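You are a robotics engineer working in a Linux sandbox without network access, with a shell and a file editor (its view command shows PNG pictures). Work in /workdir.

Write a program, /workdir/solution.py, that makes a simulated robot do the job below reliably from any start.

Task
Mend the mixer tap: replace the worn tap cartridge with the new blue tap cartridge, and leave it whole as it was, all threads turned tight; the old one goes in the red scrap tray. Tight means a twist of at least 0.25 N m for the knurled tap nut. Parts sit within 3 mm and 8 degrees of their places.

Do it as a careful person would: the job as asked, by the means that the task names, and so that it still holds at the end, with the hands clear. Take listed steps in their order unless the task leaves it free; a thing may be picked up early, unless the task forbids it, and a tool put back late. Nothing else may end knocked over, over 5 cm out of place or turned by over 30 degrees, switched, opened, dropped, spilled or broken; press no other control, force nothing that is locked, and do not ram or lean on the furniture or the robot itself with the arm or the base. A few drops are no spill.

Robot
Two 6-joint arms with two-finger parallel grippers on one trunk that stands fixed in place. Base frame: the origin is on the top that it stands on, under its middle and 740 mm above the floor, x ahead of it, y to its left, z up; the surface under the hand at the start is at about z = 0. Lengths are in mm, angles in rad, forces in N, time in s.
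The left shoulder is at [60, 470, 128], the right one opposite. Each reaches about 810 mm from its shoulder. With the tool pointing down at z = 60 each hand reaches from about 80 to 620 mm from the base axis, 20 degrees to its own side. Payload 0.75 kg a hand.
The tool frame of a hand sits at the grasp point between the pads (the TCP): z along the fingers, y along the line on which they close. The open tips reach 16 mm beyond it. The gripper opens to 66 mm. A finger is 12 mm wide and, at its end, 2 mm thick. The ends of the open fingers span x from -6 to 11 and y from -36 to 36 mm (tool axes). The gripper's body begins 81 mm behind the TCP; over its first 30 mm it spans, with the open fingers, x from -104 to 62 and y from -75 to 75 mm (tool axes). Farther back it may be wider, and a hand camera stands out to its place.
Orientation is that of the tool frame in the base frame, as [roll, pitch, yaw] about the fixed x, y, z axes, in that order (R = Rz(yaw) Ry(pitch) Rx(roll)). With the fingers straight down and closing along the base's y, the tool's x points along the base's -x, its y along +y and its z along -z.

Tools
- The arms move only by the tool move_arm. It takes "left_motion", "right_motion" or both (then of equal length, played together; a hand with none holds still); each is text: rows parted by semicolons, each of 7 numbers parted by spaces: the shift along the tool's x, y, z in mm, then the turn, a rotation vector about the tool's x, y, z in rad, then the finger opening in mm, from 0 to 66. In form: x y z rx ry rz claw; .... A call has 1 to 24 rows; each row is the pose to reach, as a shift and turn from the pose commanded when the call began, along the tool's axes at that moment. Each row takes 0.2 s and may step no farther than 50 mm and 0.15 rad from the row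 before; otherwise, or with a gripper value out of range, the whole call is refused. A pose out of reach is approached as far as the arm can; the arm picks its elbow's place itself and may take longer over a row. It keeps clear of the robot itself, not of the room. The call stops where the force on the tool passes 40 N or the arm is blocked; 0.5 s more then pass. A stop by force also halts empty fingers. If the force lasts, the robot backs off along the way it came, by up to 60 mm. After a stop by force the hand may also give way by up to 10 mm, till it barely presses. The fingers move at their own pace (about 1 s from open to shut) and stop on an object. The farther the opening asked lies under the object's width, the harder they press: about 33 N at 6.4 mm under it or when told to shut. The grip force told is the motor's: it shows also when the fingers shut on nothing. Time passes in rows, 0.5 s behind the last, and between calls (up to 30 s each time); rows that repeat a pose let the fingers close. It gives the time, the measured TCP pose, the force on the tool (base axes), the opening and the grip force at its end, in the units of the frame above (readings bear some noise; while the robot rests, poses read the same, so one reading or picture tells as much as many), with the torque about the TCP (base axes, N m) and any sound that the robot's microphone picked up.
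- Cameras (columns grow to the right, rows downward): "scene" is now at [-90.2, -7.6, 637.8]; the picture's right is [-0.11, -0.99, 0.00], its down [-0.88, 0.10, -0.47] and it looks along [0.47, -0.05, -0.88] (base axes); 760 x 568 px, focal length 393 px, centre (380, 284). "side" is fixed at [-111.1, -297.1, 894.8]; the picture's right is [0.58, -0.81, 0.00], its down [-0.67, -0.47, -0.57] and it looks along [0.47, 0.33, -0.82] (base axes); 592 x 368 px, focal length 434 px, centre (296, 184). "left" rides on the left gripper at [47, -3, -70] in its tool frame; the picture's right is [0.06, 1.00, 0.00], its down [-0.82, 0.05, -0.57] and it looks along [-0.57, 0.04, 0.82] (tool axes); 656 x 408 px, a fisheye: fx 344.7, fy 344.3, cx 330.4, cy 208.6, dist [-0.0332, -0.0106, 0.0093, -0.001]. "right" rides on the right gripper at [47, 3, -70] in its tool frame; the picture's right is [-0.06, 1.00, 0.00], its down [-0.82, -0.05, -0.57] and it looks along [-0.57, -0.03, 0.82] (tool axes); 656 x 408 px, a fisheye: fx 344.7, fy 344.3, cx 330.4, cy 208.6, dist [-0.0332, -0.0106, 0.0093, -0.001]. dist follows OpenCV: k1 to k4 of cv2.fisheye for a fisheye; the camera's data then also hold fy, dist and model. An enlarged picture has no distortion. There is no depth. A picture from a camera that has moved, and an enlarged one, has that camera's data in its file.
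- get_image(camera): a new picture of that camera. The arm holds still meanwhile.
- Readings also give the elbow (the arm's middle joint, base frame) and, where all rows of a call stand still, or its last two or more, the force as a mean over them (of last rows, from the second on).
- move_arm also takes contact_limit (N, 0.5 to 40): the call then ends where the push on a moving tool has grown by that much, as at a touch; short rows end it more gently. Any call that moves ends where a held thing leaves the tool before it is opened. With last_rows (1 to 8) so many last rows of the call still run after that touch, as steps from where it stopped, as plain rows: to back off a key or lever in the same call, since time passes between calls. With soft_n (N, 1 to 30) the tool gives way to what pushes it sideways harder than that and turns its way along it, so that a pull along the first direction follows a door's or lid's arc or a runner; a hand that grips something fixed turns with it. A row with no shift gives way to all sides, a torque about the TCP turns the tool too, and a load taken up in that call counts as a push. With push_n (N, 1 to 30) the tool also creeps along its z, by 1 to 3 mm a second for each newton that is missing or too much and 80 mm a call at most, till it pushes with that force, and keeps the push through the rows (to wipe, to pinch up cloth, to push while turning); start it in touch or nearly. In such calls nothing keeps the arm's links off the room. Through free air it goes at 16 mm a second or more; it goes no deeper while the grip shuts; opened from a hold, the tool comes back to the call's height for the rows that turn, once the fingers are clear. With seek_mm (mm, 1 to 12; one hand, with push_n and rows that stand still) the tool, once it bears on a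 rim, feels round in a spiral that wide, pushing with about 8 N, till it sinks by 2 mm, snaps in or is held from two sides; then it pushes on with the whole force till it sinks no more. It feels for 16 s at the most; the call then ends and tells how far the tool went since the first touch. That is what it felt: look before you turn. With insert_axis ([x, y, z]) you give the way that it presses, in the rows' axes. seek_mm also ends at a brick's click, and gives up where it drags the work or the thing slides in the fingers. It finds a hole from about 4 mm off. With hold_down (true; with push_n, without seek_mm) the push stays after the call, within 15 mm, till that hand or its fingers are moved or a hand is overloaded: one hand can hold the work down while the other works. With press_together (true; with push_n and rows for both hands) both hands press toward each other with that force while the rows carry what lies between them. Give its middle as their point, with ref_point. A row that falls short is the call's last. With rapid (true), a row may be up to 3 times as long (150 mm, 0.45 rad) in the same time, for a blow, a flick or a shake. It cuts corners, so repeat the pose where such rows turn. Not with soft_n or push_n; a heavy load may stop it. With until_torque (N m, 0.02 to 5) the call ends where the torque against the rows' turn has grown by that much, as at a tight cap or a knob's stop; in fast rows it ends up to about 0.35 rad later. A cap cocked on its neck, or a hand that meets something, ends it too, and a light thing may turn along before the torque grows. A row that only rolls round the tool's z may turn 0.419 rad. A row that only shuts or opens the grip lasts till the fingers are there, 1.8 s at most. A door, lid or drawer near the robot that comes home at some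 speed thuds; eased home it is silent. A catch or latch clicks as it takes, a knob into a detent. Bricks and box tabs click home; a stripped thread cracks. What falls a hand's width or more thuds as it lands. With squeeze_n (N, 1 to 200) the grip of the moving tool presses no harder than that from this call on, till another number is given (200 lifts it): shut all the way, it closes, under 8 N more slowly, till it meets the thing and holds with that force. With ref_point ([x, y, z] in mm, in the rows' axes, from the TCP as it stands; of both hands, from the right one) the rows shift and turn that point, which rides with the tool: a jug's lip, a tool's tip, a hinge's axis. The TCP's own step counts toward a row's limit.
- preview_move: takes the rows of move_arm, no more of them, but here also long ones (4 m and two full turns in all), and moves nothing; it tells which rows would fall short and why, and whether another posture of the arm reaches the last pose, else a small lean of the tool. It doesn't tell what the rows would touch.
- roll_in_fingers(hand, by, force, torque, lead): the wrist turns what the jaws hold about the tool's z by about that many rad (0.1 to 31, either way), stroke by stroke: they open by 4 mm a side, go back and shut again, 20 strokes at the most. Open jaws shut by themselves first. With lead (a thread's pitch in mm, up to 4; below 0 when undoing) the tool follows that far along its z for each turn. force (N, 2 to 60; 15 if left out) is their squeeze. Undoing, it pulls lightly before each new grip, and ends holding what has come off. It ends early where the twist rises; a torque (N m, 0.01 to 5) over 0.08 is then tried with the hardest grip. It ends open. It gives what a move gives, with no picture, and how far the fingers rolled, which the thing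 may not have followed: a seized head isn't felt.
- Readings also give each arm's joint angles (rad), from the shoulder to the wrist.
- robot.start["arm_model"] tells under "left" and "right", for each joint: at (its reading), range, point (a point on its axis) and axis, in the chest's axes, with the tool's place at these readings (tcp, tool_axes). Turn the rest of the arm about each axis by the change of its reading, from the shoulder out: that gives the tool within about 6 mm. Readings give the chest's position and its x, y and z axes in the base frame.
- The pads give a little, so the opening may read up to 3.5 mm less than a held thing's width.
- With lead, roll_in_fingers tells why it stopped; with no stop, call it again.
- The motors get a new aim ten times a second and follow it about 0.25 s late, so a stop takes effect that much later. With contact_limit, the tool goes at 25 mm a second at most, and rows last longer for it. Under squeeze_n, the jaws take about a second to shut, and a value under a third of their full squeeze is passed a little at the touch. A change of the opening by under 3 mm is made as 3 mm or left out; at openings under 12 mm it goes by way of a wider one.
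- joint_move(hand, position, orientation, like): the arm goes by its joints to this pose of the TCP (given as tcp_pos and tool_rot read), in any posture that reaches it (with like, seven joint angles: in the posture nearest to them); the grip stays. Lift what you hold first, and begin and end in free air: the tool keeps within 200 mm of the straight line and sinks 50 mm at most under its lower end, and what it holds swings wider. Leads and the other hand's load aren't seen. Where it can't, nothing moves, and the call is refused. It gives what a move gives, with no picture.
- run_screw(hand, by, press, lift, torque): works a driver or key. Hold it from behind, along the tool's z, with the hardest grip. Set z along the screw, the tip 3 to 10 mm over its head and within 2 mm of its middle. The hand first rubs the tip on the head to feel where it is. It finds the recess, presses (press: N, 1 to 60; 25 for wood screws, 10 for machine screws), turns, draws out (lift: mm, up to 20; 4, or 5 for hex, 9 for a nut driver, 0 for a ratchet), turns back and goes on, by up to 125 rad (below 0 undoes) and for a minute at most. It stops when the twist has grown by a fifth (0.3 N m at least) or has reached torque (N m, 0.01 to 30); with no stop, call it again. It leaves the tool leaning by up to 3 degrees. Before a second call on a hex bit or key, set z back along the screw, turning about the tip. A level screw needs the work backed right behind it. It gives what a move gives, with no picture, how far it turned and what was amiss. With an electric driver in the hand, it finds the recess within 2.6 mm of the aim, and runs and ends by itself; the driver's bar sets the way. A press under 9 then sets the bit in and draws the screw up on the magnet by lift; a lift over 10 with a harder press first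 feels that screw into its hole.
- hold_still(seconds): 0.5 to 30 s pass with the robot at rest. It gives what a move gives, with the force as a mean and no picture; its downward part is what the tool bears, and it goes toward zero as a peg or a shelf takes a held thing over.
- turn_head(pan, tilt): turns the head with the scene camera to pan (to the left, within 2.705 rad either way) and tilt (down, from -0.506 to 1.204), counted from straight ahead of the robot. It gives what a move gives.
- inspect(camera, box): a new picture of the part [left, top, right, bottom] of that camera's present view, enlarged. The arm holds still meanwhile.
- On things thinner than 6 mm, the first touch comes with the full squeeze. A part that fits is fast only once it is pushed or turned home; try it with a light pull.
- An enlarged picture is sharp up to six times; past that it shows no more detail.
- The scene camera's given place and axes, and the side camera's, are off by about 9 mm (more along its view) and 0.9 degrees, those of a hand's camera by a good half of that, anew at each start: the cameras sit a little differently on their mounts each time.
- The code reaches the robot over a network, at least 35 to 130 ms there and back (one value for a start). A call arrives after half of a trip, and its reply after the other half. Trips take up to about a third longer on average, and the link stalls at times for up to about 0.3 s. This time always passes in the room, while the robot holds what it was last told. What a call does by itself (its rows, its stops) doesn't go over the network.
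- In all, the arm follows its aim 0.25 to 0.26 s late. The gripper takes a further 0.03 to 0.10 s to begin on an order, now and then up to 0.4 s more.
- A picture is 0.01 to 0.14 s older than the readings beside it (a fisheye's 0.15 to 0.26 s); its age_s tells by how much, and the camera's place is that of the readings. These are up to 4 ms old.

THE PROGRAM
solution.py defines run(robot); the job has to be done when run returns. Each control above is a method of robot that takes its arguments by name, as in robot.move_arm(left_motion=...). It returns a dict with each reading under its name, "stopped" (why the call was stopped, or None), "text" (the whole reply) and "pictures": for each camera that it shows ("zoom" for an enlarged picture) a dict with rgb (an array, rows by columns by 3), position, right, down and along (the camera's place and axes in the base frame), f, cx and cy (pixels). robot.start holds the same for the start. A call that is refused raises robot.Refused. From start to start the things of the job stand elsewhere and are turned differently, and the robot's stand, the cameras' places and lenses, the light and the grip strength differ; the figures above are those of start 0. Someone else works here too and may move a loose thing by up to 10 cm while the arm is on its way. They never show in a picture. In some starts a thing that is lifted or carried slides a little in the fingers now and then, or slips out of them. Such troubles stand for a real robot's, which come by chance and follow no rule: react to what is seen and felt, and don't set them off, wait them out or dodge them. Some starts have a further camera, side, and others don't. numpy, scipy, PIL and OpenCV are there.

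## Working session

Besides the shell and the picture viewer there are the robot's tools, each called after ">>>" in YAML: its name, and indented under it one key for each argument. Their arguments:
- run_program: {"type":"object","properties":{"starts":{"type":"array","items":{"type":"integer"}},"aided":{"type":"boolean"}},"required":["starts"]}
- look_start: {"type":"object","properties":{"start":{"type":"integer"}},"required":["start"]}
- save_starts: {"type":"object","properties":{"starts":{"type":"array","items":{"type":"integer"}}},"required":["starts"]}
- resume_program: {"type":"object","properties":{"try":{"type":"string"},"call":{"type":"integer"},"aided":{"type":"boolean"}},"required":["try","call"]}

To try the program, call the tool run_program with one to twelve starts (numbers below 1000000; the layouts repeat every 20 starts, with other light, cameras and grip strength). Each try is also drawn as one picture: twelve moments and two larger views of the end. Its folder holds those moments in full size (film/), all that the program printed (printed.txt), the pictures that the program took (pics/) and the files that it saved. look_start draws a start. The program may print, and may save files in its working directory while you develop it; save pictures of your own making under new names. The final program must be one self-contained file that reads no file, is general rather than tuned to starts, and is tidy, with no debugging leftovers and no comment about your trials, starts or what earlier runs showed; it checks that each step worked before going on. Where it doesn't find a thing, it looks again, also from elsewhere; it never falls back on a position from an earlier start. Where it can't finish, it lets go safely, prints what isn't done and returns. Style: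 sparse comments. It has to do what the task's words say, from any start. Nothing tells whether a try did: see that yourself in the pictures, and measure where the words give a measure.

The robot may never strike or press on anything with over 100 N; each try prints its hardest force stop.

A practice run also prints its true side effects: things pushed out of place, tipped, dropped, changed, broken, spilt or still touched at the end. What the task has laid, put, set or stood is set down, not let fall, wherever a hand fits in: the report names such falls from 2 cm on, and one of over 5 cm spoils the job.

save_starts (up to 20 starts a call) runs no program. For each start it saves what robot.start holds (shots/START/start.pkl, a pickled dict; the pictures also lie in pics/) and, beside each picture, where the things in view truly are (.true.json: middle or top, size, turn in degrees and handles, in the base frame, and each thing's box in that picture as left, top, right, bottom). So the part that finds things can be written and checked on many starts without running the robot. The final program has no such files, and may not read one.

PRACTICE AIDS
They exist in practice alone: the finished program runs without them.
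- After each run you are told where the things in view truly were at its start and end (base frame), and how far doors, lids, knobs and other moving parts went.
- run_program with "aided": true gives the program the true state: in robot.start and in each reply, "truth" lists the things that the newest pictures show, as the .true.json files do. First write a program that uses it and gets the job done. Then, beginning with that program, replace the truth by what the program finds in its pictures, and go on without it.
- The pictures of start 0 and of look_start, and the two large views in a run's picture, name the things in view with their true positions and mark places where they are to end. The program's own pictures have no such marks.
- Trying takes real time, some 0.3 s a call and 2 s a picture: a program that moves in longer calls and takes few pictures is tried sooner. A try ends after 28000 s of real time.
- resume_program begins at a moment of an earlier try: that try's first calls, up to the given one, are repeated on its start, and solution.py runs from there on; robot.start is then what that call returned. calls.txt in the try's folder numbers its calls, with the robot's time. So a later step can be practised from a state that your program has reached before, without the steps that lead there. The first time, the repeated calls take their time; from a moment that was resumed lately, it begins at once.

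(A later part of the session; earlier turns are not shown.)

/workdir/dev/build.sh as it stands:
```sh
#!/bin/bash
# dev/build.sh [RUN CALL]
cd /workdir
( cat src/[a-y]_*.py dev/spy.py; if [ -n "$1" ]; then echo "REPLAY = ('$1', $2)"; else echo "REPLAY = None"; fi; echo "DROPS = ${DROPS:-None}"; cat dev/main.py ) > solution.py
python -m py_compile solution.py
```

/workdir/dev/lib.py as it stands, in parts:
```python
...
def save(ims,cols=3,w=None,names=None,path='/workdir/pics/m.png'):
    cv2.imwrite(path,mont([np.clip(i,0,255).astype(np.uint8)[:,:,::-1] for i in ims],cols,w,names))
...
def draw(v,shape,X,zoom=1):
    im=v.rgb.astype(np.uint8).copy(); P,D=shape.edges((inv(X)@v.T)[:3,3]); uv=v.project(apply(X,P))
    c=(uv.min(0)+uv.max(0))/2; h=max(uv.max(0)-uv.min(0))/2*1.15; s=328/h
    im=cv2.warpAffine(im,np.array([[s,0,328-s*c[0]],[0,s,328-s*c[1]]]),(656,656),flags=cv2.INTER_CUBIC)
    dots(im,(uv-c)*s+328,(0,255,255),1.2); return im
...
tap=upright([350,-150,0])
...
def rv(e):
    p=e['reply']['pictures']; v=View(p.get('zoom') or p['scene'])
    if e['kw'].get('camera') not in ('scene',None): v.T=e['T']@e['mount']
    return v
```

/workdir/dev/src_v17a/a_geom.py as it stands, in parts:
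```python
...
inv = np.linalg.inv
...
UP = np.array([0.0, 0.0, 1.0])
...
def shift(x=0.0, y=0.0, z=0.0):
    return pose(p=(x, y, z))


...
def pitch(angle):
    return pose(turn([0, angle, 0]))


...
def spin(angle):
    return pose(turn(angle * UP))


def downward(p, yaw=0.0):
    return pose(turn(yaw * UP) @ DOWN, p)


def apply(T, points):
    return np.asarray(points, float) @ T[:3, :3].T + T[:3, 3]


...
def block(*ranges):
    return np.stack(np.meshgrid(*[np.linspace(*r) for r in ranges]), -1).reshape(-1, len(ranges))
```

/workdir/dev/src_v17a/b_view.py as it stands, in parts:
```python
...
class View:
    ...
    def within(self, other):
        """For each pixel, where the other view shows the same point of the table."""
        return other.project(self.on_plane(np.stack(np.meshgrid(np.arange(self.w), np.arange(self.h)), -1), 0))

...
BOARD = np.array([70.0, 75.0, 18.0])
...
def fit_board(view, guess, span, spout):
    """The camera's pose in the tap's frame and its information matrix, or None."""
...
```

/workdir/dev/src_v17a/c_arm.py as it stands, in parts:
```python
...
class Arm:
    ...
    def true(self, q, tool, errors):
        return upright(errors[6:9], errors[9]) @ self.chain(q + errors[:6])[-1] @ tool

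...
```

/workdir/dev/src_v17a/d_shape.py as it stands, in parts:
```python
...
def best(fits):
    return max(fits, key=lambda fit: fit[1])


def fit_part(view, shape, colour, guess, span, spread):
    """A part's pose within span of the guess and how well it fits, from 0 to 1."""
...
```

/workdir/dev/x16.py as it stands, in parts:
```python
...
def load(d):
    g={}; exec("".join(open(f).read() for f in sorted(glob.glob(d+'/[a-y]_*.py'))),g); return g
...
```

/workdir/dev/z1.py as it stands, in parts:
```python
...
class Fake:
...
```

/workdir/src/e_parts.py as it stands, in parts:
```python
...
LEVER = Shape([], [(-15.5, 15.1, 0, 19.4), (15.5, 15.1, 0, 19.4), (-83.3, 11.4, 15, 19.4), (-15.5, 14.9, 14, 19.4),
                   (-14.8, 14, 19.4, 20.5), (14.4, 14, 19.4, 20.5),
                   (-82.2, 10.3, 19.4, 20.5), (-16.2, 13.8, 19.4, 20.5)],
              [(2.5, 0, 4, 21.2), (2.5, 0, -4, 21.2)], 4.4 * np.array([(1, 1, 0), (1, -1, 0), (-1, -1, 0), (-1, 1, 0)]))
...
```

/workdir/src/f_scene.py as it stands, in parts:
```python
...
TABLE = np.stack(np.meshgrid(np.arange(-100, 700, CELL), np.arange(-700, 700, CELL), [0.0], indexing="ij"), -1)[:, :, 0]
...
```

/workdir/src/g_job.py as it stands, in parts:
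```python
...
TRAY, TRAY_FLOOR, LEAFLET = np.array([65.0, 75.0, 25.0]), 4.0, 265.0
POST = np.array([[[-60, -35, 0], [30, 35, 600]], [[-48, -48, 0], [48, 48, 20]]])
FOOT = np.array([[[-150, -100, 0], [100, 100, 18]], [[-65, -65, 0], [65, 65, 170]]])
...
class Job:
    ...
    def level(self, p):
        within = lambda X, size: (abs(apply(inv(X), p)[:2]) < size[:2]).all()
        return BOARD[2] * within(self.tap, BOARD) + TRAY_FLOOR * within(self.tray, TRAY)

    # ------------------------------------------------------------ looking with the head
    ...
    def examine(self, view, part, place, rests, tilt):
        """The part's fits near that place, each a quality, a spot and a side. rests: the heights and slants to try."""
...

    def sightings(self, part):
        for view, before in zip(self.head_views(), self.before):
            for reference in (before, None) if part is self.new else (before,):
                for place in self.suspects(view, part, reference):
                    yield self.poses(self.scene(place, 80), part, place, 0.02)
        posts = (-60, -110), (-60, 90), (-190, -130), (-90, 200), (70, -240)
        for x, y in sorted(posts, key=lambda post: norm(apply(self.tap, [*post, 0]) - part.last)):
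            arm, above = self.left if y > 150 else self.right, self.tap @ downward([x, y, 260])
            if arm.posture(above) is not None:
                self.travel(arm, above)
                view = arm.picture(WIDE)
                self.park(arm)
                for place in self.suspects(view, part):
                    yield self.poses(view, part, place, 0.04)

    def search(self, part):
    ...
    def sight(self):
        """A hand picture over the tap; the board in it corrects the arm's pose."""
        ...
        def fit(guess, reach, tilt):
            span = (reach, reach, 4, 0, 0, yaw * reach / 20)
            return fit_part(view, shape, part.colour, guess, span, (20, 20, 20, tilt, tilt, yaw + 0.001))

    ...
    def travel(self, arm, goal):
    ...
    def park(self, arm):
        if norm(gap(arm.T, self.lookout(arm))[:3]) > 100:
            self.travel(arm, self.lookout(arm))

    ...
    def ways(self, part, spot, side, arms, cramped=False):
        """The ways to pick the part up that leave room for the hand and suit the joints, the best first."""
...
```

View /workdir/pics/m.png

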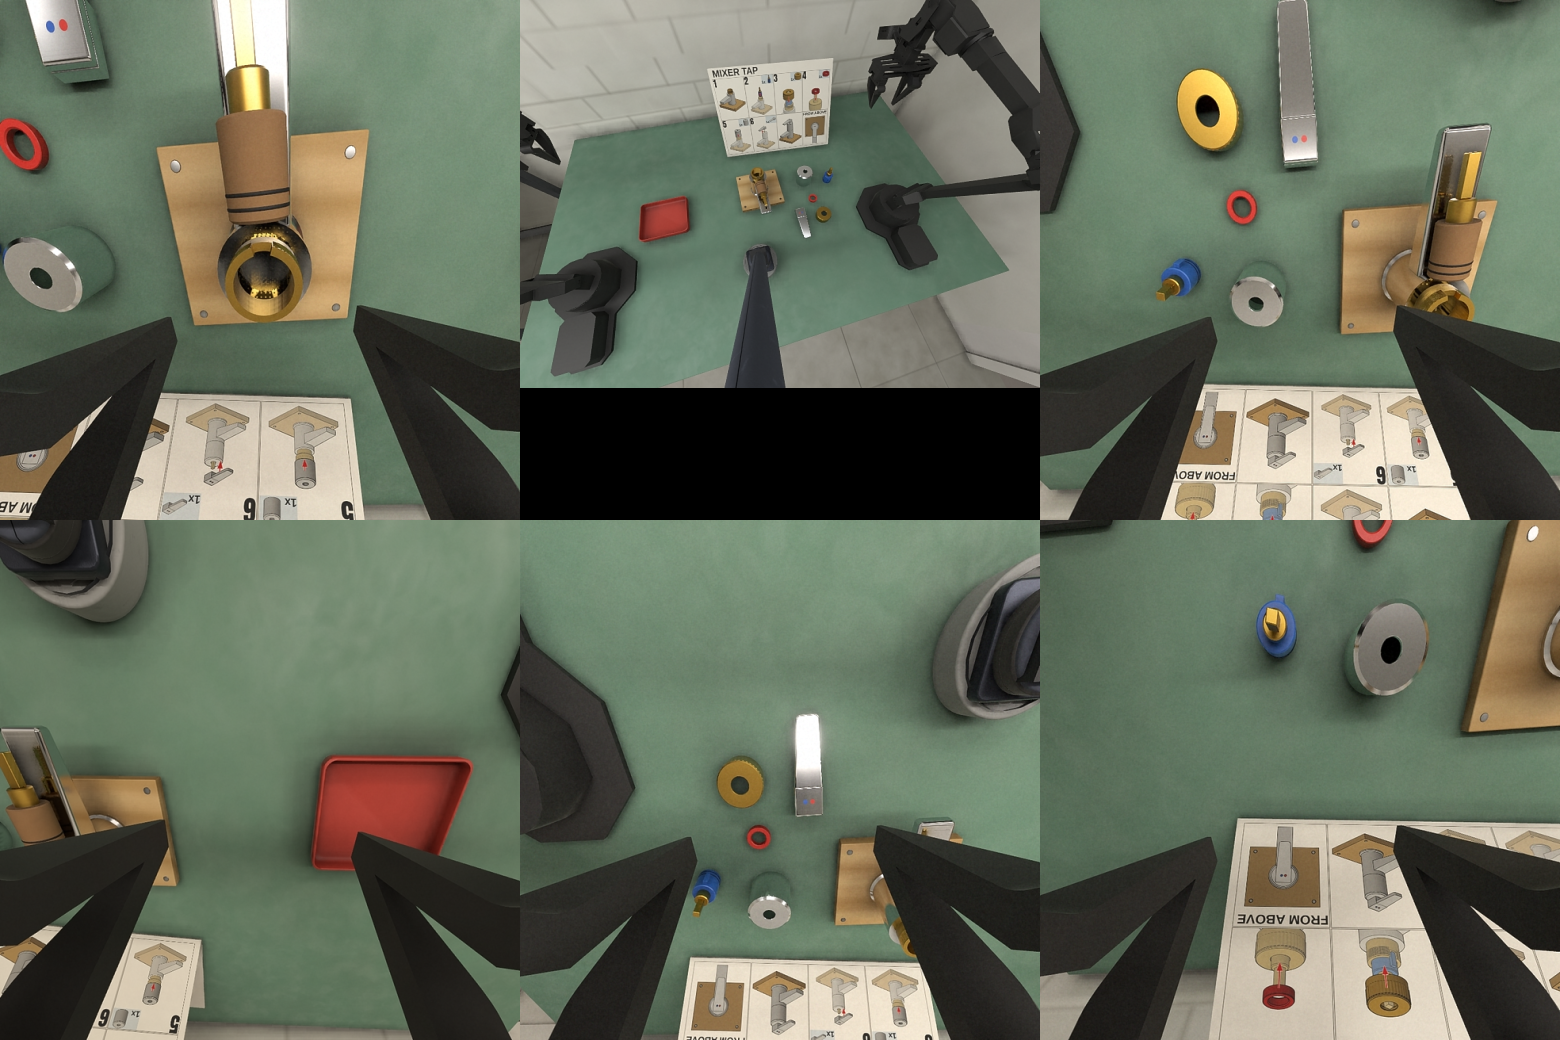

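```bash
cd /workdir && cp -r src dev/src_v17b && python - <<'EOF'
p='src/g_job.py'; s=open(p).read()
s=s.replace('''        return BOARD[2] * within(self.tap, BOARD) + TRAY_FLOOR * within(self.tray, TRAY)
''','''        return LEDGE if p[2] > LEDGE else BOARD[2] * within(self.tap, BOARD) + TRAY_FLOOR * within(self.tray, TRAY)
''')
s=s.replace('''    def sightings(self, part):
''','''    def lodged(self, view, part):
        """Fits of the part as it lies on the spout or, if it is the lever, hangs on the dome's rim."""
        places = apply(self.tap, block((-100, -50, 3), (0, 0, 1), (100, 100, 1)))
        found = [fit for place in places for fit in self.examine(view, part, place, [(LEDGE, 0 * UP)], 0.04)]
        for yaw in np.linspace(-0.6, 0.6, 7) if part is self.lever else ():
            guess = self.tap @ spin(yaw) @ HOOKED
            X, quality = fit_part(view, LEVER, part.colour, guess, (0, 4, 4, 0, 0, 0), (3, 20, 20, 0.2, 0.1, 0.1))
            say("hooked", round(quality, 2), show(inv(self.tap) @ X), self.robot.true(part, self.tap))
            found.append((quality, X @ inv(part.sides[0].frame), 0))
        return found

    def sightings(self, part):
''')
s=s.replace('''        posts = (-60, -110), (-60, 90), (-190, -130), (-90, 200), (70, -240)
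''','''        self.travel(self.right, self.tap @ downward([-20, 0, self.top + 75]))
        view = self.sight()
        self.park(self.right)
        yield self.lodged(view, part)
        posts = (-60, -110), (-60, 90), (-190, -130), (-90, 200), (70, -240)
''')
s=s.replace('''POST = np.array(''','''LEDGE, HOOKED = 87.0, shift(-14, 0, 176.5) @ pitch(-np.pi / 2)
POST = np.array(''')
open(p,'w').write(s)
EOF
grep -l "TRUE c=-85 4 112" runs/*/log.txt; grep -B4 "SEATED nut.*TRUE c=-85" $(grep -l "TRUE c=-85 4 112" runs/*/log.txt) | grep pic | head
cat > dev/z3.py <<'EOF'
exec(open('/workdir/dev/z1.py').read().split("if __name__")[0])
show=lambda T:"[%.1f %.1f %.1f | %.1f %.1f %.1f]" % (*T[:3, 3], *np.degrees([T[0, 2], T[1, 2], np.arctan2(T[1, 0], T[0, 0])]))
say=print
Fake.true=lambda *a:''
def trial(run,n,name,stack):
    d=glob.glob(f'/workdir/runs/{run}*')[0]
    with open(d+'/record.pkl','rb') as h:
        first=pickle.load(h)
        while (e:=pickle.load(h)).get('n')!=n: pass
    f=Fake(); f.start=first; job=Job(f); job.tap=e['tap']; job.tray=job.tap@shift(-30,330,0); job.stack=job.stack[:stack]
    v=rv(e); fit=fit_board(v,inv(job.tap)@v.T,3,False)
    if fit: v.T=job.tap@fit[0]
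    part=next(p for p in job.parts if name in p.name); t=time.time()
    found=sorted(job.lodged(v,part),key=lambda f:-f[0]); q,X,side=found[0]
    print('>>',run,n,bool(fit),round(q,2),side,show(inv(job.tap)@X@part.sides[side].frame),round(time.time()-t,1))
    job.leaflet=np.full(TABLE.shape[:2],300,np.float32)
    for cr in (False,True):
        w=next(job.ways(part,X,side,job.arms,cr),None); print('   way',cr,w and (w.arm.side,show(inv(job.tap)@w.spot@w.grasp),w.opening,w.side))
    return draw(v,part.sides[side],X)
if __name__=='__main__':
    save([trial(*a) for a in eval(sys.argv[1])],3,500)
EOF
python dev/z3.py "[('059_start161',44,'lever',4),('059_start161',77,'lever',4),('059_start168',200,'worn',0)]"
```

```text
runs/048_start134/log.txt
  #309 pic {'camera': 'right', 'box': [110, 0, 550, 240]}
  #369 pic {'camera': 'right', 'box': [110, 0, 550, 240]}
  #414 pic {'camera': 'right', 'box': [110, 0, 550, 240]}
  #511 pic {'camera': 'right', 'box': [110, 0, 550, 240]}
  #652 pic {'camera': 'right', 'box': [110, 0, 550, 240]}
search lever [ 207.02 -107.93  100.  ] 0.04 0.44 0.33 0.53 0.37 0.34 [176.5 -106.6 87.0 | 0.0 0.0 -0.8] 
search lever [ 232.02 -107.95  100.  ] 0.04 0.46 0.31 0.51 0.35 0.35 [207.9 -106.5 87.0 | 0.0 0.0 -0.9] 
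search lever [ 257.02 -107.98  100.  ] 0.04 0.40 0.39 0.47 0.33 0.29 [206.0 -106.5 87.0 | 0.0 0.0 -1.3] 
hooked 0.22 [-9.4 5.5 174.9 | -45.7 34.5 95.8] 
hooked 0.37 [-11.8 -3.0 175.9 | -51.5 25.0 65.8] 
hooked 0.47 [-14.7 -1.2 177.8 | -56.9 7.0 -83.4] 
hooked 0.72 [-16.3 0.1 177.3 | -57.3 -2.0 -96.9] 
hooked 0.45 [-15.5 0.0 175.8 | -57.0 -5.8 100.1] 
hooked 0.44 [-13.4 3.3 177.1 | -53.9 -19.5 -179.2] 
hooked 0.22 [-9.0 -16.5 175.1 | -48.0 -31.3 171.4] 
>> 059_start161 44 True 0.72 0 [-16.3 0.1 177.3 | -57.3 -2.0 -96.9] 32.3
   way False ('right', '[-42.7 -0.3 137.2 | 42.0 2.0 -178.8]', np.float64(42.0), 0)
   way True ('right', '[-42.7 -0.3 137.2 | 57.3 2.0 -96.9]', np.float64(43.0), 0)
search lever [ 207.02 -107.93  100.  ] 0.04 0.45 0.30 0.51 0.33 0.37 [191.9 -107.3 87.0 | 0.0 0.0 -0.7] 
search lever [ 232.02 -107.95  100.  ] 0.04 0.47 0.33 0.50 0.34 0.37 [205.1 -107.6 87.0 | 0.0 0.0 0.5] 
search lever [ 257.02 -107.98  100.  ] 0.04 0.42 0.40 0.46 0.32 0.28 [206.5 -107.3 87.0 | 0.0 0.0 -0.2] 
hooked 0.31 [-9.1 4.1 176.0 | -46.5 33.4 60.6] 
hooked 0.44 [-14.2 -1.3 175.4 | -52.3 23.3 -67.8] 
hooked 0.45 [-14.7 -1.3 177.2 | -56.7 8.3 -83.4] 
hooked 0.68 [-16.4 0.2 177.0 | -57.3 -1.9 -117.2] 
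hooked 0.58 [-15.7 0.2 175.6 | -57.0 -5.8 102.0] 
hooked 0.36 [-13.4 3.0 176.3 | -52.0 -24.0 -78.5] 
hooked 0.25 [-15.4 -12.7 175.5 | -50.0 -27.9 -26.9] 
>> 059_start161 77 True 0.68 0 [-16.4 0.2 177.0 | -57.3 -1.9 -117.2] 31.4
   way False ('right', '[-42.8 -0.5 137.0 | 42.0 1.5 -178.4]', np.float64(42.0), 0)
   way True ('right', '[-42.8 -0.5 137.0 | 57.3 1.9 -117.2]', np.float64(43.0), 0)
search worn cartridge [154.08 -46.73 100.  ] 0.04 0.16 0.49 [212.1 -47.8 87.0 | 0.0 0.0 -178.0] 
search worn cartridge [179.08 -46.52 100.  ] 0.04 0.16 0.65 [224.1 -47.5 87.0 | 0.0 0.0 -178.3] 
search worn cartridge [204.08 -46.31 100.  ] 0.04 0.14 0.62 [224.1 -47.5 87.0 | 0.0 0.0 -178.3] 
>> 059_start168 200 True 0.65 1 [-30.0 -1.4 102.5 | -57.3 -1.2 -178.8] 9.0
   way False ('right', '[-60.0 -2.0 111.3 | 41.1 0.9 -178.8]', np.float64(46.0), 0)
   way True ('right', '[-59.3 -2.0 111.6 | 37.8 0.8 -178.8]', np.float64(46.0), 0)
```

```bash
cd /workdir && python - <<'EOF'
p='src/g_job.py'; s=open(p).read()
old=s[s.index('    def lodged(self'):s.index('    def sightings(self')]
new='''    def lodged(self, view, part):
        """Fits of the part as it lies on the spout or, if it is the lever, as it hangs on the dome's rim."""
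        if part is not self.lever:
            places = apply(self.tap, block((-100, -50, 3), (0, 0, 1), (100, 100, 1)))
            return [fit for place in places for fit in self.examine(view, part, place, [(LEDGE, 0 * UP)], 0.04)]
        fits = [fit_part(view, LEVER, part.colour, self.tap @ spin(yaw) @ HOOKED, (0, 4, 4, 0, 0, 0),
                         (3, 20, 20, 0.2, 0.1, 0.1)) for yaw in np.linspace(-0.6, 0.6, 13)]
        say("hooked", round(best(fits)[1], 2), show(inv(self.tap) @ best(fits)[0]), self.robot.true(part, self.tap))
        return [(quality, X @ inv(part.sides[0].frame), 0) for X, quality in fits]

'''
s=s.replace(old,new).replace("yield self.lodged(view, part)","yield [fit for fit in self.lodged(view, part) if fit[0] > 0.5]").replace("shift(-14, 0, 176.5)","shift(-16, 0, 177)")
open(p,'w').write(s)
EOF
python - <<'EOF' > /tmp/cases.txt
import re,glob
out=[('059_start161',44,'lever',4),('048_start134',309,'nut',1),('048_start134',652,'nut',1)]
for run in ('057_start148','057_start150','057_start153','057_start156','059_start166'):
    L=open('/workdir/runs/'+run+'/log.txt').read()
    # pictures over the tap in which the part is elsewhere
    for head,name,k in (('TAKE OFF dome','lever',4),('TAKE OFF ring','dome',3),('TAKE OFF nut','ring',2),('SCRAP worn','nut',1),('SCRAP worn','blue',1)):
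        m=re.search(head+r".*?#(\d+) pic \{'camera': 'right'",L,re.S); out.append((run,int(m[1]),name,k))
print(out)
EOF
python dev/z3.py "$(cat /tmp/cases.txt)" | grep -E "^>>|way" | awk '/^>>/{print; p=($5>0.5)} /way/&&p'
```

```text
>> 059_start161 44 True 0.73 0 [-16.3 0.1 177.3 | -57.3 -2.0 -96.1] 2.9
   way False ('right', '[-42.7 -0.3 137.2 | 42.0 2.0 -178.9]', np.float64(42.0), 0)
   way True ('right', '[-42.7 -0.3 137.2 | 57.3 2.0 -96.1]', np.float64(43.0), 0)
>> 048_start134 309 True 0.75 1 [-98.6 8.4 111.9 | 56.5 -9.7 -9.7] 5.1
   way False ('right', '[-81.3 5.5 120.9 | 0.0 0.0 170.3]', np.float64(65.0), 1)
   way True ('right', '[-81.3 5.5 120.9 | 0.0 0.0 170.3]', np.float64(65.0), 1)
>> 048_start134 652 True 0.7 1 [-98.5 5.0 111.9 | 57.2 -3.8 -3.8] 4.9
   way False ('right', '[-81.0 3.8 120.9 | 0.0 0.0 176.2]', np.float64(65.0), 1)
   way True ('right', '[-81.0 3.8 120.9 | 0.0 0.0 176.2]', np.float64(65.0), 1)
>> 057_start148 59 True 0.32 0 [-18.9 1.2 175.5 | -57.2 3.5 -80.3] 3.1
>> 057_start148 85 True 0.5 1 [-24.3 -14.8 115.0 | -57.3 0.4 179.6] 5.4
>> 057_start148 111 True -0.01 0 [-85.8 0.7 87.0 | 0.0 0.0 -0.0] 3.2
>> 057_start148 161 True 0.21 1 [-37.4 40.7 111.9 | 11.1 -56.2 -78.9] 5.0
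>> 057_start148 161 True -0.01 0 [-75.5 -0.2 87.0 | 0.0 0.0 -4.0] 10.1
>> 057_start150 57 True 0.29 0 [-13.7 -0.0 173.9 | -54.1 19.0 -92.4] 3.1
>> 057_start150 84 True 0.45 1 [-63.5 -13.9 115.0 | -57.3 0.7 179.3] 6.2
>> 057_start150 115 True -0.01 0 [-99.0 -0.0 87.0 | 0.0 0.0 -0.0] 4.0
>> 057_start150 168 True 0.25 1 [-44.4 -15.4 111.9 | 2.1 57.3 87.9] 5.7
>> 057_start150 168 True -0.01 0 [-86.6 -0.5 87.0 | 0.0 0.0 157.2] 10.3
>> 057_start153 61 True 0.33 0 [-21.5 -6.7 179.2 | -57.1 -2.2 143.2] 3.0
>> 057_start153 87 True 0.48 1 [-61.6 16.0 115.0 | -57.3 -0.8 -179.2] 5.7
>> 057_start153 114 True -0.01 0 [-91.2 0.4 87.0 | 0.0 0.0 -0.0] 3.3
>> 057_start153 169 True 0.29 1 [-36.4 -40.7 111.9 | 1.8 57.3 88.2] 5.1
>> 057_start153 169 True -0.01 0 [-78.0 3.4 87.0 | 0.0 0.0 54.2] 9.9
>> 057_start156 58 True 0.34 0 [-11.5 -3.3 176.9 | -50.0 27.9 -104.8] 2.8
>> 057_start156 84 True 0.35 1 [-3.7 -17.0 115.0 | -57.3 0.6 179.4] 5.9
>> 057_start156 109 True -0.01 0 [-103.4 0.2 87.0 | 0.0 0.0 0.0] 3.4
>> 057_start156 158 True 0.32 1 [-34.7 -14.9 111.9 | 2.5 57.2 87.5] 5.0
>> 057_start156 158 True -0.01 0 [-89.2 -1.9 87.0 | 0.0 0.0 -136.8] 9.6
>> 059_start166 61 True 0.36 0 [-18.9 -3.5 176.4 | -54.6 -17.2 166.7] 2.9
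>> 059_start166 89 True 0.45 1 [-85.6 -13.8 115.0 | 57.3 -0.9 -0.9] 5.7
>> 059_start166 116 True -0.01 0 [-89.6 0.3 87.0 | 0.0 0.0 0.0] 3.6
>> 059_start166 166 True 0.34 1 [-36.0 -40.7 111.9 | 1.9 57.3 88.1] 5.2
>> 059_start166 166 True -0.01 0 [-77.6 -0.7 87.0 | 0.0 0.0 -17.8] 10.0
```

```bash
cd /workdir && sed -i 's/if fit\[0\] > 0.5\]$/if fit[0] > 0.58]/' src/g_job.py && grep -n "0.58\]" src/g_job.py; sed -n 40,46p runs/059_start161/calls.txt | cut -c1-150; DROPS=None dev/build.sh 059_start161 43
```

```text
169:        yield [fit for fit in self.lodged(view, part) if fit[0] > 0.58]
40 51.5 s move_arm
41 52.5 s move_arm
42 54.3 s move_arm
43 55.4 s move_arm
44 55.5 s inspect
45 62.1 s move_arm
46 63.2 s turn_head
```

>>> resume_program:
  try: "059_start161"
  call: 43
  aided: true

```text
start 161: the program ran to its end; ended at 688 s after 514 calls; force stops 0; side effects: none; picture: runs/060_start161/film.png
truly, at the start (base frame, mm): blue tap cartridge middle [260.0, -246.0, 40.0], turned 42.0 degrees; chrome dome middle [300.0, -100.0, 131.0], turned -90.0 degrees; mixer lever middle [265.0, -100.0, 178.0], turned -90.0 degrees; red scrap tray top [270.0, 230.0, 4.0], turned -90.0 degrees; mixer tap leaflet middle [497.0, 7.0, 133.0], turned -94.0 degrees; red scrap tray middle [270.0, 230.0, 13.0], turned -90.0 degrees
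truly, at the end (base frame, mm): blue tap cartridge middle [298.0, -100.0, 140.0], turned -88.0 degrees; chrome dome middle [300.0, -100.0, 131.0], turned -90.0 degrees; mixer lever middle [266.0, -100.0, 178.0], turned -90.0 degrees; worn tap cartridge middle [259.0, 237.0, 44.0], turned -90.0 degrees; red scrap tray top [270.0, 230.0, 4.0], turned -90.0 degrees; red scrap tray middle [270.0, 230.0, 13.0], turned -90.0 degrees
The tap is mended and the worn cartridge is in the tray.
calls 557
```

```bash
cd /workdir && sed -n '/RECOVER lever/,/TAKE OFF dome/p' runs/060_start161/log.txt | grep -v "turn_head\|hold_still\|'scene'" | cut -c1-210 | head -90;  DROPS=None dev/build.sh 059_start168 199
```

```text
! RECOVER lever the lever slipped out of the fingers [0.5 -0.5 209.8 | -0.3 -0.2 -179.9]
  #40 t=51.5 r 2 [ 0.  0.  0.  0.  0.  0. 66.]  p=[300.6, -111.1, 213.0] w=66.0 g=0.0 F=[-1.3, -3.1, -2.4] T=[0.14, -0.04, 0.02] 
  #41 t=52.5 r 2 [-0.03 -0.09  0.1  -0.    0.    0.   66.  ]  p=[300.6, -111.1, 213.0] w=66.0 g=0.1 F=[0.4, 0.1, -0.4] T=[0.08, -0.04, -0.01] 
  #42 t=54.3 r 6 [  3.79  -0.76 -40.18   0.    -0.    -0.01  66.  ]  p=[300.3, -112.6, 254.6] w=66.0 g=0.1 F=[-4.5, -5.3, -2.8] T=[0.19, -0.11, 0.01] 
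  #43 t=55.4 r 2 [-0.01  1.72  0.02  0.   -0.    0.   66.  ]  p=[300.9, -111.6, 255.3] w=66.0 g=0.1 F=[-3.8, -5.7, -3.2] T=[0.14, -0.07, 0.0] 
  #44 pic {'camera': 'right', 'box': [110, 0, 550, 240]}
   sight jump [ 0.14  2.18 -0.75]
   SEATED lever [1.2 -2.5 -3.3 | 0.1 0.1 -1.5] 0.45 TRUE c=-26 0 142 foot=92 yaw=2 tilt=91
  #45 t=69.3 r 14 [  27.86 -291.02  -42.84   -0.06   -0.02   -0.     66.  ]  p=[267.6, -397.8, 301.5] w=66.0 g=0.0 F=[3.8, 2.3, 1.7] T=[0.06, -0.21, -0.02] 
  #55 t=81.1 r 13 [ -3.79 282.32  58.83   0.07   0.02   0.01  66.  ]  p=[277.5, -115.7, 260.0] w=66.0 g=0.0 F=[-4.5, -5.3, -3.5] T=[0.16, -0.04, 0.02] 
  #56 pic {'camera': 'right', 'box': [110, 0, 550, 240]}
   sight jump [-0.1  -0.63  0.15]
  #57 t=84.6 r 13 [   0.89 -285.89  -38.75   -0.07   -0.01   -0.01   66.  ]  p=[269.5, -400.0, 302.0] w=66.0 g=0.1 F=[3.8, 1.7, 1.2] T=[-0.04, -0.19, -0.02] 
hooked 0.71 [-15.4 -0.3 175.7 | -57.3 -0.8 42.2] TRUE c=-26 0 142 foot=92 yaw=2 tilt=91
  #61 pic {'right_motion': '2.8699 20.7535 1.1922 0.0753 -0.0176 0.0479 66.0000; 4.3557 40.7366 15.9159 0.1461 -0.0503 0.0912 66.0000; 5.5128 60.6407 30.5554 0.2101 -0.0973 0.1264 66.0000; 6.3445 80.5390 45.130
  #62 pic {'right_motion': '6.8892 20.1595 10.5448 0.0715 -0.0114 0.0337 66.0000; 13.4427 40.1332 20.9854 0.1400 -0.0378 0.0623 66.0000; 19.6280 60.0419 31.3371 0.2028 -0.0783 0.0854 66.0000; 25.4545 79.9842 41
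   grasp right [-57.2 0.0 5.4 | 39.1 0.0 0.0] 0 0 42.0
  #63 t=94.2 r 14 [ 68.53 266.06 131.72   0.11  -0.82   0.02  42.  ]  p=[200.1, -124.2, 192.4] w=42.0 g=0.1 F=[0.1, 1.1, 2.0] T=[-0.12, 0.01, -0.11] 
  #64 pic {'camera': 'right', 'box': [110, 0, 550, 240]}
   on table lever [292.8 -105.8 177.9 | -56.2 -3.0 -3.7] 0.66 TRUE c=281 -108 142 foot=92 yaw=2 tilt=91
  #65 t=96.4 r 2 [-3.03  1.28 21.85 -0.05 -0.04  0.02 42.  ]  p=[216.4, -124.5, 173.2] w=42.0 g=0.2 F=[0.5, 4.6, -0.1] T=[-0.11, 0.01, -0.12] 
  #66 t=97.2 r 1 [-4.53 -0.17  3.83 -0.01 -0.    0.01 42.  ]  p=[221.0, -124.2, 173.1] w=42.0 g=0.0 F=[0.3, 6.7, 0.6] T=[-0.14, 0.06, -0.15] 
  #67 t=98.0 r 1 [-1.69 -0.41  4.53 -0.01 -0.    0.   42.  ]  p=[225.9, -124.8, 170.6] w=42.0 g=0.1 F=[-1.3, 5.2, -0.2] T=[-0.12, 0.01, -0.13] 
  #68 t=98.8 r 1 [-0.11  0.05  2.24  0.   -0.    0.   42.  ]  p=[227.4, -124.9, 170.1] w=42.0 g=0.0 F=[0.0, 5.8, 0.5] T=[-0.14, 0.03, -0.16] 
  #69 pic {'camera': 'right', 'box': [110, 0, 550, 240]}
   on table lever [293.5 -106.6 177.2 | -56.3 -2.4 -3.4] 0.68 TRUE c=281 -108 142 foot=92 yaw=2 tilt=91
  #70 t=101.2 r 6 [-2.43  2.5  42.13  0.02 -0.01  0.01 42.  ]  p=[260.2, -125.9, 149.2] w=42.0 g=0.1 F=[-1.0, 0.3, 2.0] T=[-0.12, 0.04, -0.14] 
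  #71 t=102.2 r 2 [ 5.87  1.72 11.15  0.02  0.   -0.02 42.  ]  p=[263.8, -126.0, 135.4] w=42.0 g=0.0 F=[-0.3, -3.1, 0.8] T=[-0.13, -0.11, -0.07] 
  #72 t=103.1 r 1 [-1.59  2.23  2.75 -0.01  0.    0.01 42.  ]  p=[266.2, -124.0, 132.6] w=42.0 g=0.1 F=[-1.1, -4.2, 0.4] T=[-0.13, 0.01, -0.16] 
  #73 t=103.9 r 1 [-2.3   0.31  2.2  -0.01 -0.    0.   42.  ]  p=[269.6, -122.2, 133.7] w=42.0 g=0.0 F=[-1.6, -0.9, 1.2] T=[-0.15, 0.04, -0.16] 
  #74 t=104.7 r 1 [ 0.7  -1.84  0.7   0.01  0.   -0.   42.  ]  p=[270.4, -123.0, 133.4] w=42.0 g=0.1 F=[0.7, 1.8, 0.5] T=[-0.09, -0.11, -0.06] 
  #75 t=105.5 r 1 [ 1.15 -1.06  0.05  0.    0.   -0.   42.  ]  p=[270.6, -124.0, 132.6] w=42.0 g=0.0 F=[0.1, 0.1, 1.5] T=[-0.05, -0.09, 0.02] 
  #76 pic {'camera': 'right', 'box': [110, 0, 550, 240]}
   on table lever [297.2 -106.6 176.1 | -55.8 -3.3 0.7] 0.68 TRUE c=281 -108 142 foot=92 yaw=2 tilt=91
  #77 t=106.8 r 1 [-0.27 -0.49  0.64 -0.01  0.04 -0.02 42.  ]  p=[270.5, -125.7, 126.7] w=42.0 g=0.1 F=[-0.4, 3.6, -1.4] T=[-0.13, -0.11, -0.1] 
  #78 t=107.6 r 1 [-4.23  1.26 -3.78 -0.01 -0.    0.01 42.  ]  p=[270.2, -125.8, 129.0] w=42.0 g=0.1 F=[0.3, 3.3, -1.7] T=[-0.12, -0.05, -0.09] 
  #79 t=108.4 r 1 [-3.08  1.49 -0.09 -0.01 -0.    0.01 42.  ]  p=[271.9, -125.2, 130.6] w=42.0 g=0.0 F=[-0.1, 2.6, -2.4] T=[-0.14, 0.02, -0.13] 
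  #80 t=109.2 r 1 [-0.71  0.8  -0.07  0.   -0.    0.   42.  ]  p=[272.2, -125.1, 131.0] w=42.0 g=0.1 F=[0.1, 3.0, -1.4] T=[-0.13, 0.05, -0.11] 
  #81 t=110.5 r 2 [ 0.  0.  0.  0.  0.  0. 16.]  p=[272.7, -124.6, 131.5] w=27.1 g=29.8 F=[-0.4, 0.6, -0.4] T=[0.09, 0.1, 0.07] 
  #82 t=112.3 r 6 [-18.73   1.01 -22.04  -0.     0.01  -0.    16.  ]  p=[271.5, -122.3, 159.4] w=27.1 g=30.2 F=[0.0, 0.6, -4.8] T=[0.13, -0.01, 0.13] 
  #83 pic {'camera': 'right', 'box': [110, 0, 550, 240]}
   in hand lever [49.0 0.2 26.3 | -37.9 0.1 0.8] 0.64 at [-12.8 2.8 205.6 | -57.1 -3.4 3.3] TRUE c=-26 1 172 foot=121 yaw=3 tilt=91 [0.64]
   spot [124.0 -212.0 0.0 | 0.0 0.0 -0.1] 134.65433185167052
  #85 t=117.7 r 20 [214.44 -97.23 -51.62   0.04   1.35   0.03  16.  ]  p=[74.8, -201.4, 60.7] w=27.1 g=30.0 F=[-0.1, 0.0, 0.9] T=[-0.16, 0.09, 0.11] 
  #86 pic {'camera': 'right', 'box': [110, 0, 550, 240]}
   in hand lever [48.7 0.3 26.8 | -38.7 0.1 1.2] 0.66 at [-180.4 -98.1 34.4 | -13.1 -1.3 -0.1] TRUE c=-218 -97 37 foot=13 yaw=0 tilt=16 [0.66]
  #87 t=119.1 r 2 [-11.29  -4.21   6.17   0.01   0.03   0.02  16.  ]  p=[80.8, -205.4, 49.6] w=27.1 g=30.5 F=[1.0, 0.7, 1.6] T=[-0.01, -0.03, -0.03] 
  #88 t=120.0 r 1 [-0.53 -0.92  7.59  0.    0.    0.01 16.  ]  p=[77.5, -206.9, 43.7] w=27.1 g=29.8 F=[0.9, 0.5, 0.8] T=[-0.12, 0.09, 0.11] 
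  #89 t=120.8 r 1 [-0.04  0.81  4.92 -0.   -0.01 -0.   16.  ]  p=[74.2, -206.6, 39.6] w=27.1 g=30.0 F=[1.8, -0.5, 0.4] T=[-0.11, 0.13, 0.13] 
  #90 t=121.6 r 1 [-0.49  0.79  1.61  0.    0.   -0.   16.  ]  p=[73.5, -205.7, 37.7] w=27.1 g=29.6 F=[0.8, 0.9, 1.0] T=[-0.09, 0.13, 0.12] 
  #91 t=123.2 r 5 [ 0.  0.  0.  0.  0.  0. 16.] {'push_n': 4, 'insert_axis': array([-0.6 ,  0.06,  0.8 ])} p=[73.8, -204.4, 32.1] w=27.1 g=30.3 F=[0.8, 0.0, 3.7] T=[-0.13, 0.22, 0.12] 
  #92 t=124.8 r 5 [ 0.  0.  0.  0.  0.  0. 16.] {'push_n': 4, 'insert_axis': array([-0.6 ,  0.05,  0.8 ])} p=[73.8, -204.3, 31.6] w=27.1 g=30.1 F=[1.6, 0.0, 6.2] T=[-0.18, 0.04, 0.12] 
   down [124.5 -210.6 0.7 | -0.1 -0.2 -0.2] TRUE c=87 -210 7 foot=-13 yaw=-1 tilt=11
  #93 t=126.0 r 2 [ 0.   0.   0.   0.   0.   0.  43.1]  p=[73.5, -204.8, 30.5] w=42.9 g=0.1 F=[-0.6, -0.4, 1.3] T=[0.01, 0.03, -0.03] 
  #94 t=128.7 r 10 [  8.06   0.3  -73.5   -0.     0.01  -0.02  43.1 ]  p=[107.6, -208.9, 88.0] w=42.9 g=0.1 F=[0.3, 1.2, -4.5] T=[0.14, -0.08, -0.1] 
  #95 pic {'right_motion': '63.2856 -8.9160 -86.5016 0.1284 -0.2854 0.0584 43.1000; 46.8719 -10.3271 -70.2149 0.1207 -0.5598 0.0691 43.1000; 28.9609 -11.2657 -55.4673 0.0171 -0.7709 0.0054 43.1000; -56.3044 -20
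  #96 pic {'right_motion': '34.7363 -6.6353 -39.0169 0.1257 -0.2579 0.0236 43.1000; 39.2035 -10.3137 -41.8155 0.1293 -0.5301 0.0303 43.1000; 41.8699 -13.1721 -45.8616 0.0217 -0.7745 0.0064 43.1000; 8.8415 -23.9
   grasp right [0.0 0.0 0.0 | -0.0 0.0 0.0] 0 0 46.0
  #97 t=132.6 r 15 [ -5.92 -11.04   6.37   0.02  -0.78   0.02  46.  ]  p=[109.5, -218.8, 85.9] w=46.0 g=0.1 F=[0.4, -0.8, 3.7] T=[-0.16, 0.05, -0.08] 
  #98 pic {'camera': 'right', 'box': [110, 0, 550, 240]}
   on table lever [125.4 -210.3 1.1 | -0.3 0.0 -0.7] 0.64 TRUE c=87 -210 7 foot=-13 yaw=-1 tilt=11
  #99 t=134.7 r 3 [ 0.28 -0.02 24.93  0.01 -0.01  0.01 46.  ]  p=[112.0, -218.6, 62.5] w=46.0 g=0.0 F=[0.2, 0.1, 2.5] T=[-0.15, 0.06, -0.05] 
  #100 t=135.5 r 1 [-1.3  -0.91  8.47  0.   -0.    0.   46.  ]  p=[114.6, -220.5, 53.8] w=46.0 g=0.0 F=[-0.1, 0.7, 3.1] T=[-0.14, 0.05, -0.05] 
  #101 t=136.3 r 1 [-0.22  0.55  3.31 -0.    0.    0.   46.  ]  p=[115.6, -219.6, 50.4] w=46.0 g=0.1 F=[0.1, 0.4, 3.4] T=[-0.18, 0.03, -0.06] 
  #102 t=137.1 r 1 [-0.01 -0.51  1.86 -0.    0.    0.   46.  ]  p=[115.7, -221.0, 47.9] w=46.0 g=0.0 F=[0.2, 1.1, 2.4] T=[-0.18, 0.05, -0.03] 
  #103 pic {'camera': 'right', 'box': [110, 0, 550, 240]}
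   on table lever [125.1 -210.4 0.4 | -0.5 -0.2 -0.7] 0.59 TRUE c=87 -210 7 foot=-13 yaw=-1 tilt=11
  #104 t=138.7 r 2 [-1.1   1.27 13.14 -0.   -0.01  0.01 46.  ]  p=[118.9, -220.3, 35.6] w=46.0 g=0.1 F=[-0.1, -0.4, 2.6] T=[-0.17, 0.04, -0.04] 
  #105 t=139.5 r 1 [-0.56  0.06  7.52  0.   -0.   -0.   46.  ]  p=[121.0, -220.7, 28.7] w=46.0 g=0.1 F=[0.3, -0.3, 2.2] T=[-0.16, 0.05, -0.03] 
  #106 t=140.3 r 1 [ 0.05  0.12  4.35  0.   -0.   -0.   46.  ]  p=[121.0, -221.3, 24.8] w=46.0 g=0.1 F=[-0.1, 0.8, 3.0] T=[-0.12, 0.06, -0.08] 
  #107 t=141.1 r 1 [-0.68  0.64  2.48  0.   -0.    0.   46.  ]  p=[122.5, -220.8, 23.1] w=46.0 g=0.1 F=[-1.2, 0.9, 2.2] T=[-0.15, 0.01, -0.1] 
  #108 pic {'camera': 'right', 'box': [110, 0, 550, 240]}
   on table lever [124.6 -209.5 1.2 | -1.9 -0.0 -0.3] 0.59 TRUE c=87 -210 7 foot=-13 yaw=-1 tilt=11
  #109 t=142.4 r 1 [ 0.71  0.47  0.8   0.   -0.03 -0.   46.  ]  p=[123.5, -222.1, 20.7] w=46.0 g=0.0 F=[0.5, -1.5, 1.4] T=[-0.04, 0.08, -0.08] 
  #110 t=143.2 r 1 [ 1.33  1.68  0.01 -0.   -0.   -0.   46.  ]  p=[122.0, -222.4, 18.7] w=46.0 g=0.1 F=[0.0, -2.9, 0.8] T=[-0.17, 0.01, -0.01] 
  #111 t=144.0 r 1 [-0.38  1.86 -3.59 -0.01  0.   -0.   46.  ]  p=[121.1, -221.8, 19.0] w=46.0 g=0.2 F=[0.1, -2.4, -1.7] T=[0.02, 0.0, -0.02] 
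  #112 t=144.8 r 1 [-1.22  1.38 -3.11 -0.01  0.    0.01 46.  ]  p=[121.6, -219.3, 20.9] w=46.0 g=0.1 F=[-0.3, -0.7, -2.7] T=[0.19, 0.06, 0.04] 
  #113 t=145.7 r 1 [-0.81 -0.96  0.09 -0.01  0.    0.   46.  ]  p=[122.9, -217.5, 23.2] w=46.0 g=0.1 F=[0.0, 5.6, -1.1] T=[-0.2, -0.08, -0.02] 
  #114 t=146.9 r 2 [ 0.  0.  0.  0.  0.  0. 20.]  p=[123.1, -217.8, 23.2] w=31.5 g=30.0 F=[-0.1, 4.7, -0.3] T=[-0.17, 0.02, -0.08] 
  #115 t=148.7 r 6 [ -4.07  -1.01 -29.36  -0.     0.01  -0.01  20.  ]  p=[120.6, -220.1, 50.4] w=31.5 g=30.1 F=[-0.1, 1.2, -3.5] T=[0.15, -0.04, 0.04] 
  #116 pic {'camera': 'right', 'box': [110, 0, 550, 240]}
   in hand lever [-0.1 0.1 -4.1 | 2.5 0.0 0.6] 0.52 at [-181.3 -101.7 28.9 | -10.8 -0.0 0.5] TRUE c=-221 -102 34 foot=15 yaw=1 tilt=11 [0.52, 0.49, 0.51]
   spot [164.0 -200.0 0.0 | 0.0 0.0 -0.1] 102.02271731166725
  #118 t=152.0 r 7 [-34.73  14.44   9.97  -0.01  -0.     0.01  20.  ]  p=[158.7, -206.0, 52.7] w=31.5 g=29.9 F=[-0.3, 0.0, 1.9] T=[-0.16, 0.06, -0.09] 
  #119 pic {'camera': 'right', 'box': [110, 0, 550, 240]}
   in hand lever [0.1 0.2 -4.2 | 2.0 0.0 1.0] 0.54 at [-142.2 -87.4 31.8 | -11.8 -1.1 -0.0] TRUE c=-182 -88 37 foot=17 yaw=0 tilt=11 [0.54]
  #120 t=153.2 r 1 [ 4.71 -4.7   8.07  0.02  0.    0.   20.  ]  p=[156.0, -211.5, 44.3] w=31.5 g=29.7 F=[0.1, 0.7, 1.3] T=[-0.14, 0.0, 0.01] 
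  #121 t=154.0 r 1 [ 0.6   1.35  6.98  0.    0.    0.   20.  ]  p=[155.5, -209.9, 36.9] w=31.5 g=30.0 F=[0.3, 0.5, 1.9] T=[-0.16, 0.01, -0.06] 
  #122 t=154.8 r 1 [-1.75 -0.16  3.84  0.   -0.   -0.01 20.  ]  p=[156.8, -211.0, 33.6] w=31.5 g=30.1 F=[-0.7, 1.0, 1.0] T=[-0.16, 0.03, -0.04] 
  #123 t=155.7 r 1 [-1.12  0.7   2.31  0.    0.    0.   20.  ]  p=[158.6, -211.5, 30.7] w=31.5 g=30.4 F=[-1.0, -1.1, 0.4] T=[-0.01, 0.0, -0.03] 
```

>>> resume_program:
  try: "059_start168"
  call: 199
  aided: true

```text
start 168: the program ran to its end; ended at 1322 s after 443 calls; force stops 0; side effects: bt worn was dropped, not set down; picture: runs/061_start168/film.png
truly, at the start (base frame, mm): blue tap cartridge middle [232.0, -306.0, 40.0], turned -105.0 degrees; chrome dome middle [250.0, -50.0, 131.0], turned -90.0 degrees; mixer lever middle [216.0, -50.0, 178.0], turned -90.0 degrees; red scrap tray top [220.0, 280.0, 4.0], turned -90.0 degrees; mixer tap leaflet middle [511.0, -173.0, 133.0], turned -95.0 degrees; red scrap tray middle [220.0, 280.0, 13.0], turned -90.0 degrees
truly, at the end (base frame, mm): blue tap cartridge middle [232.0, -306.0, 40.0], turned -105.0 degrees; knurled tap nut middle [99.0, -240.0, 14.0], turned -158.0 degrees; hot limit ring middle [171.0, -229.0, 5.0], turned -90.0 degrees; chrome dome middle [255.0, -220.0, 31.0], turned -89.0 degrees; mixer lever middle [90.0, -166.0, 7.0], turned -90.0 degrees; worn tap cartridge middle [181.0, -52.0, 106.0], turned -88.0 degrees; red scrap tray top [220.0, 280.0, 4.0], turned -90.0 degrees; red scrap tray middle [220.0, 280.0, 13.0], turned -90.0 degrees; mixer tap leaflet middle [511.0, -173.0, 133.0], turned -95.0 degrees
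Stopped: the worn cartridge was not found. Not done: put the worn cartridge in the tray; fit the blue cartridge; fit the nut; fit the ring; fit the dome; fit the lever
calls 642
```

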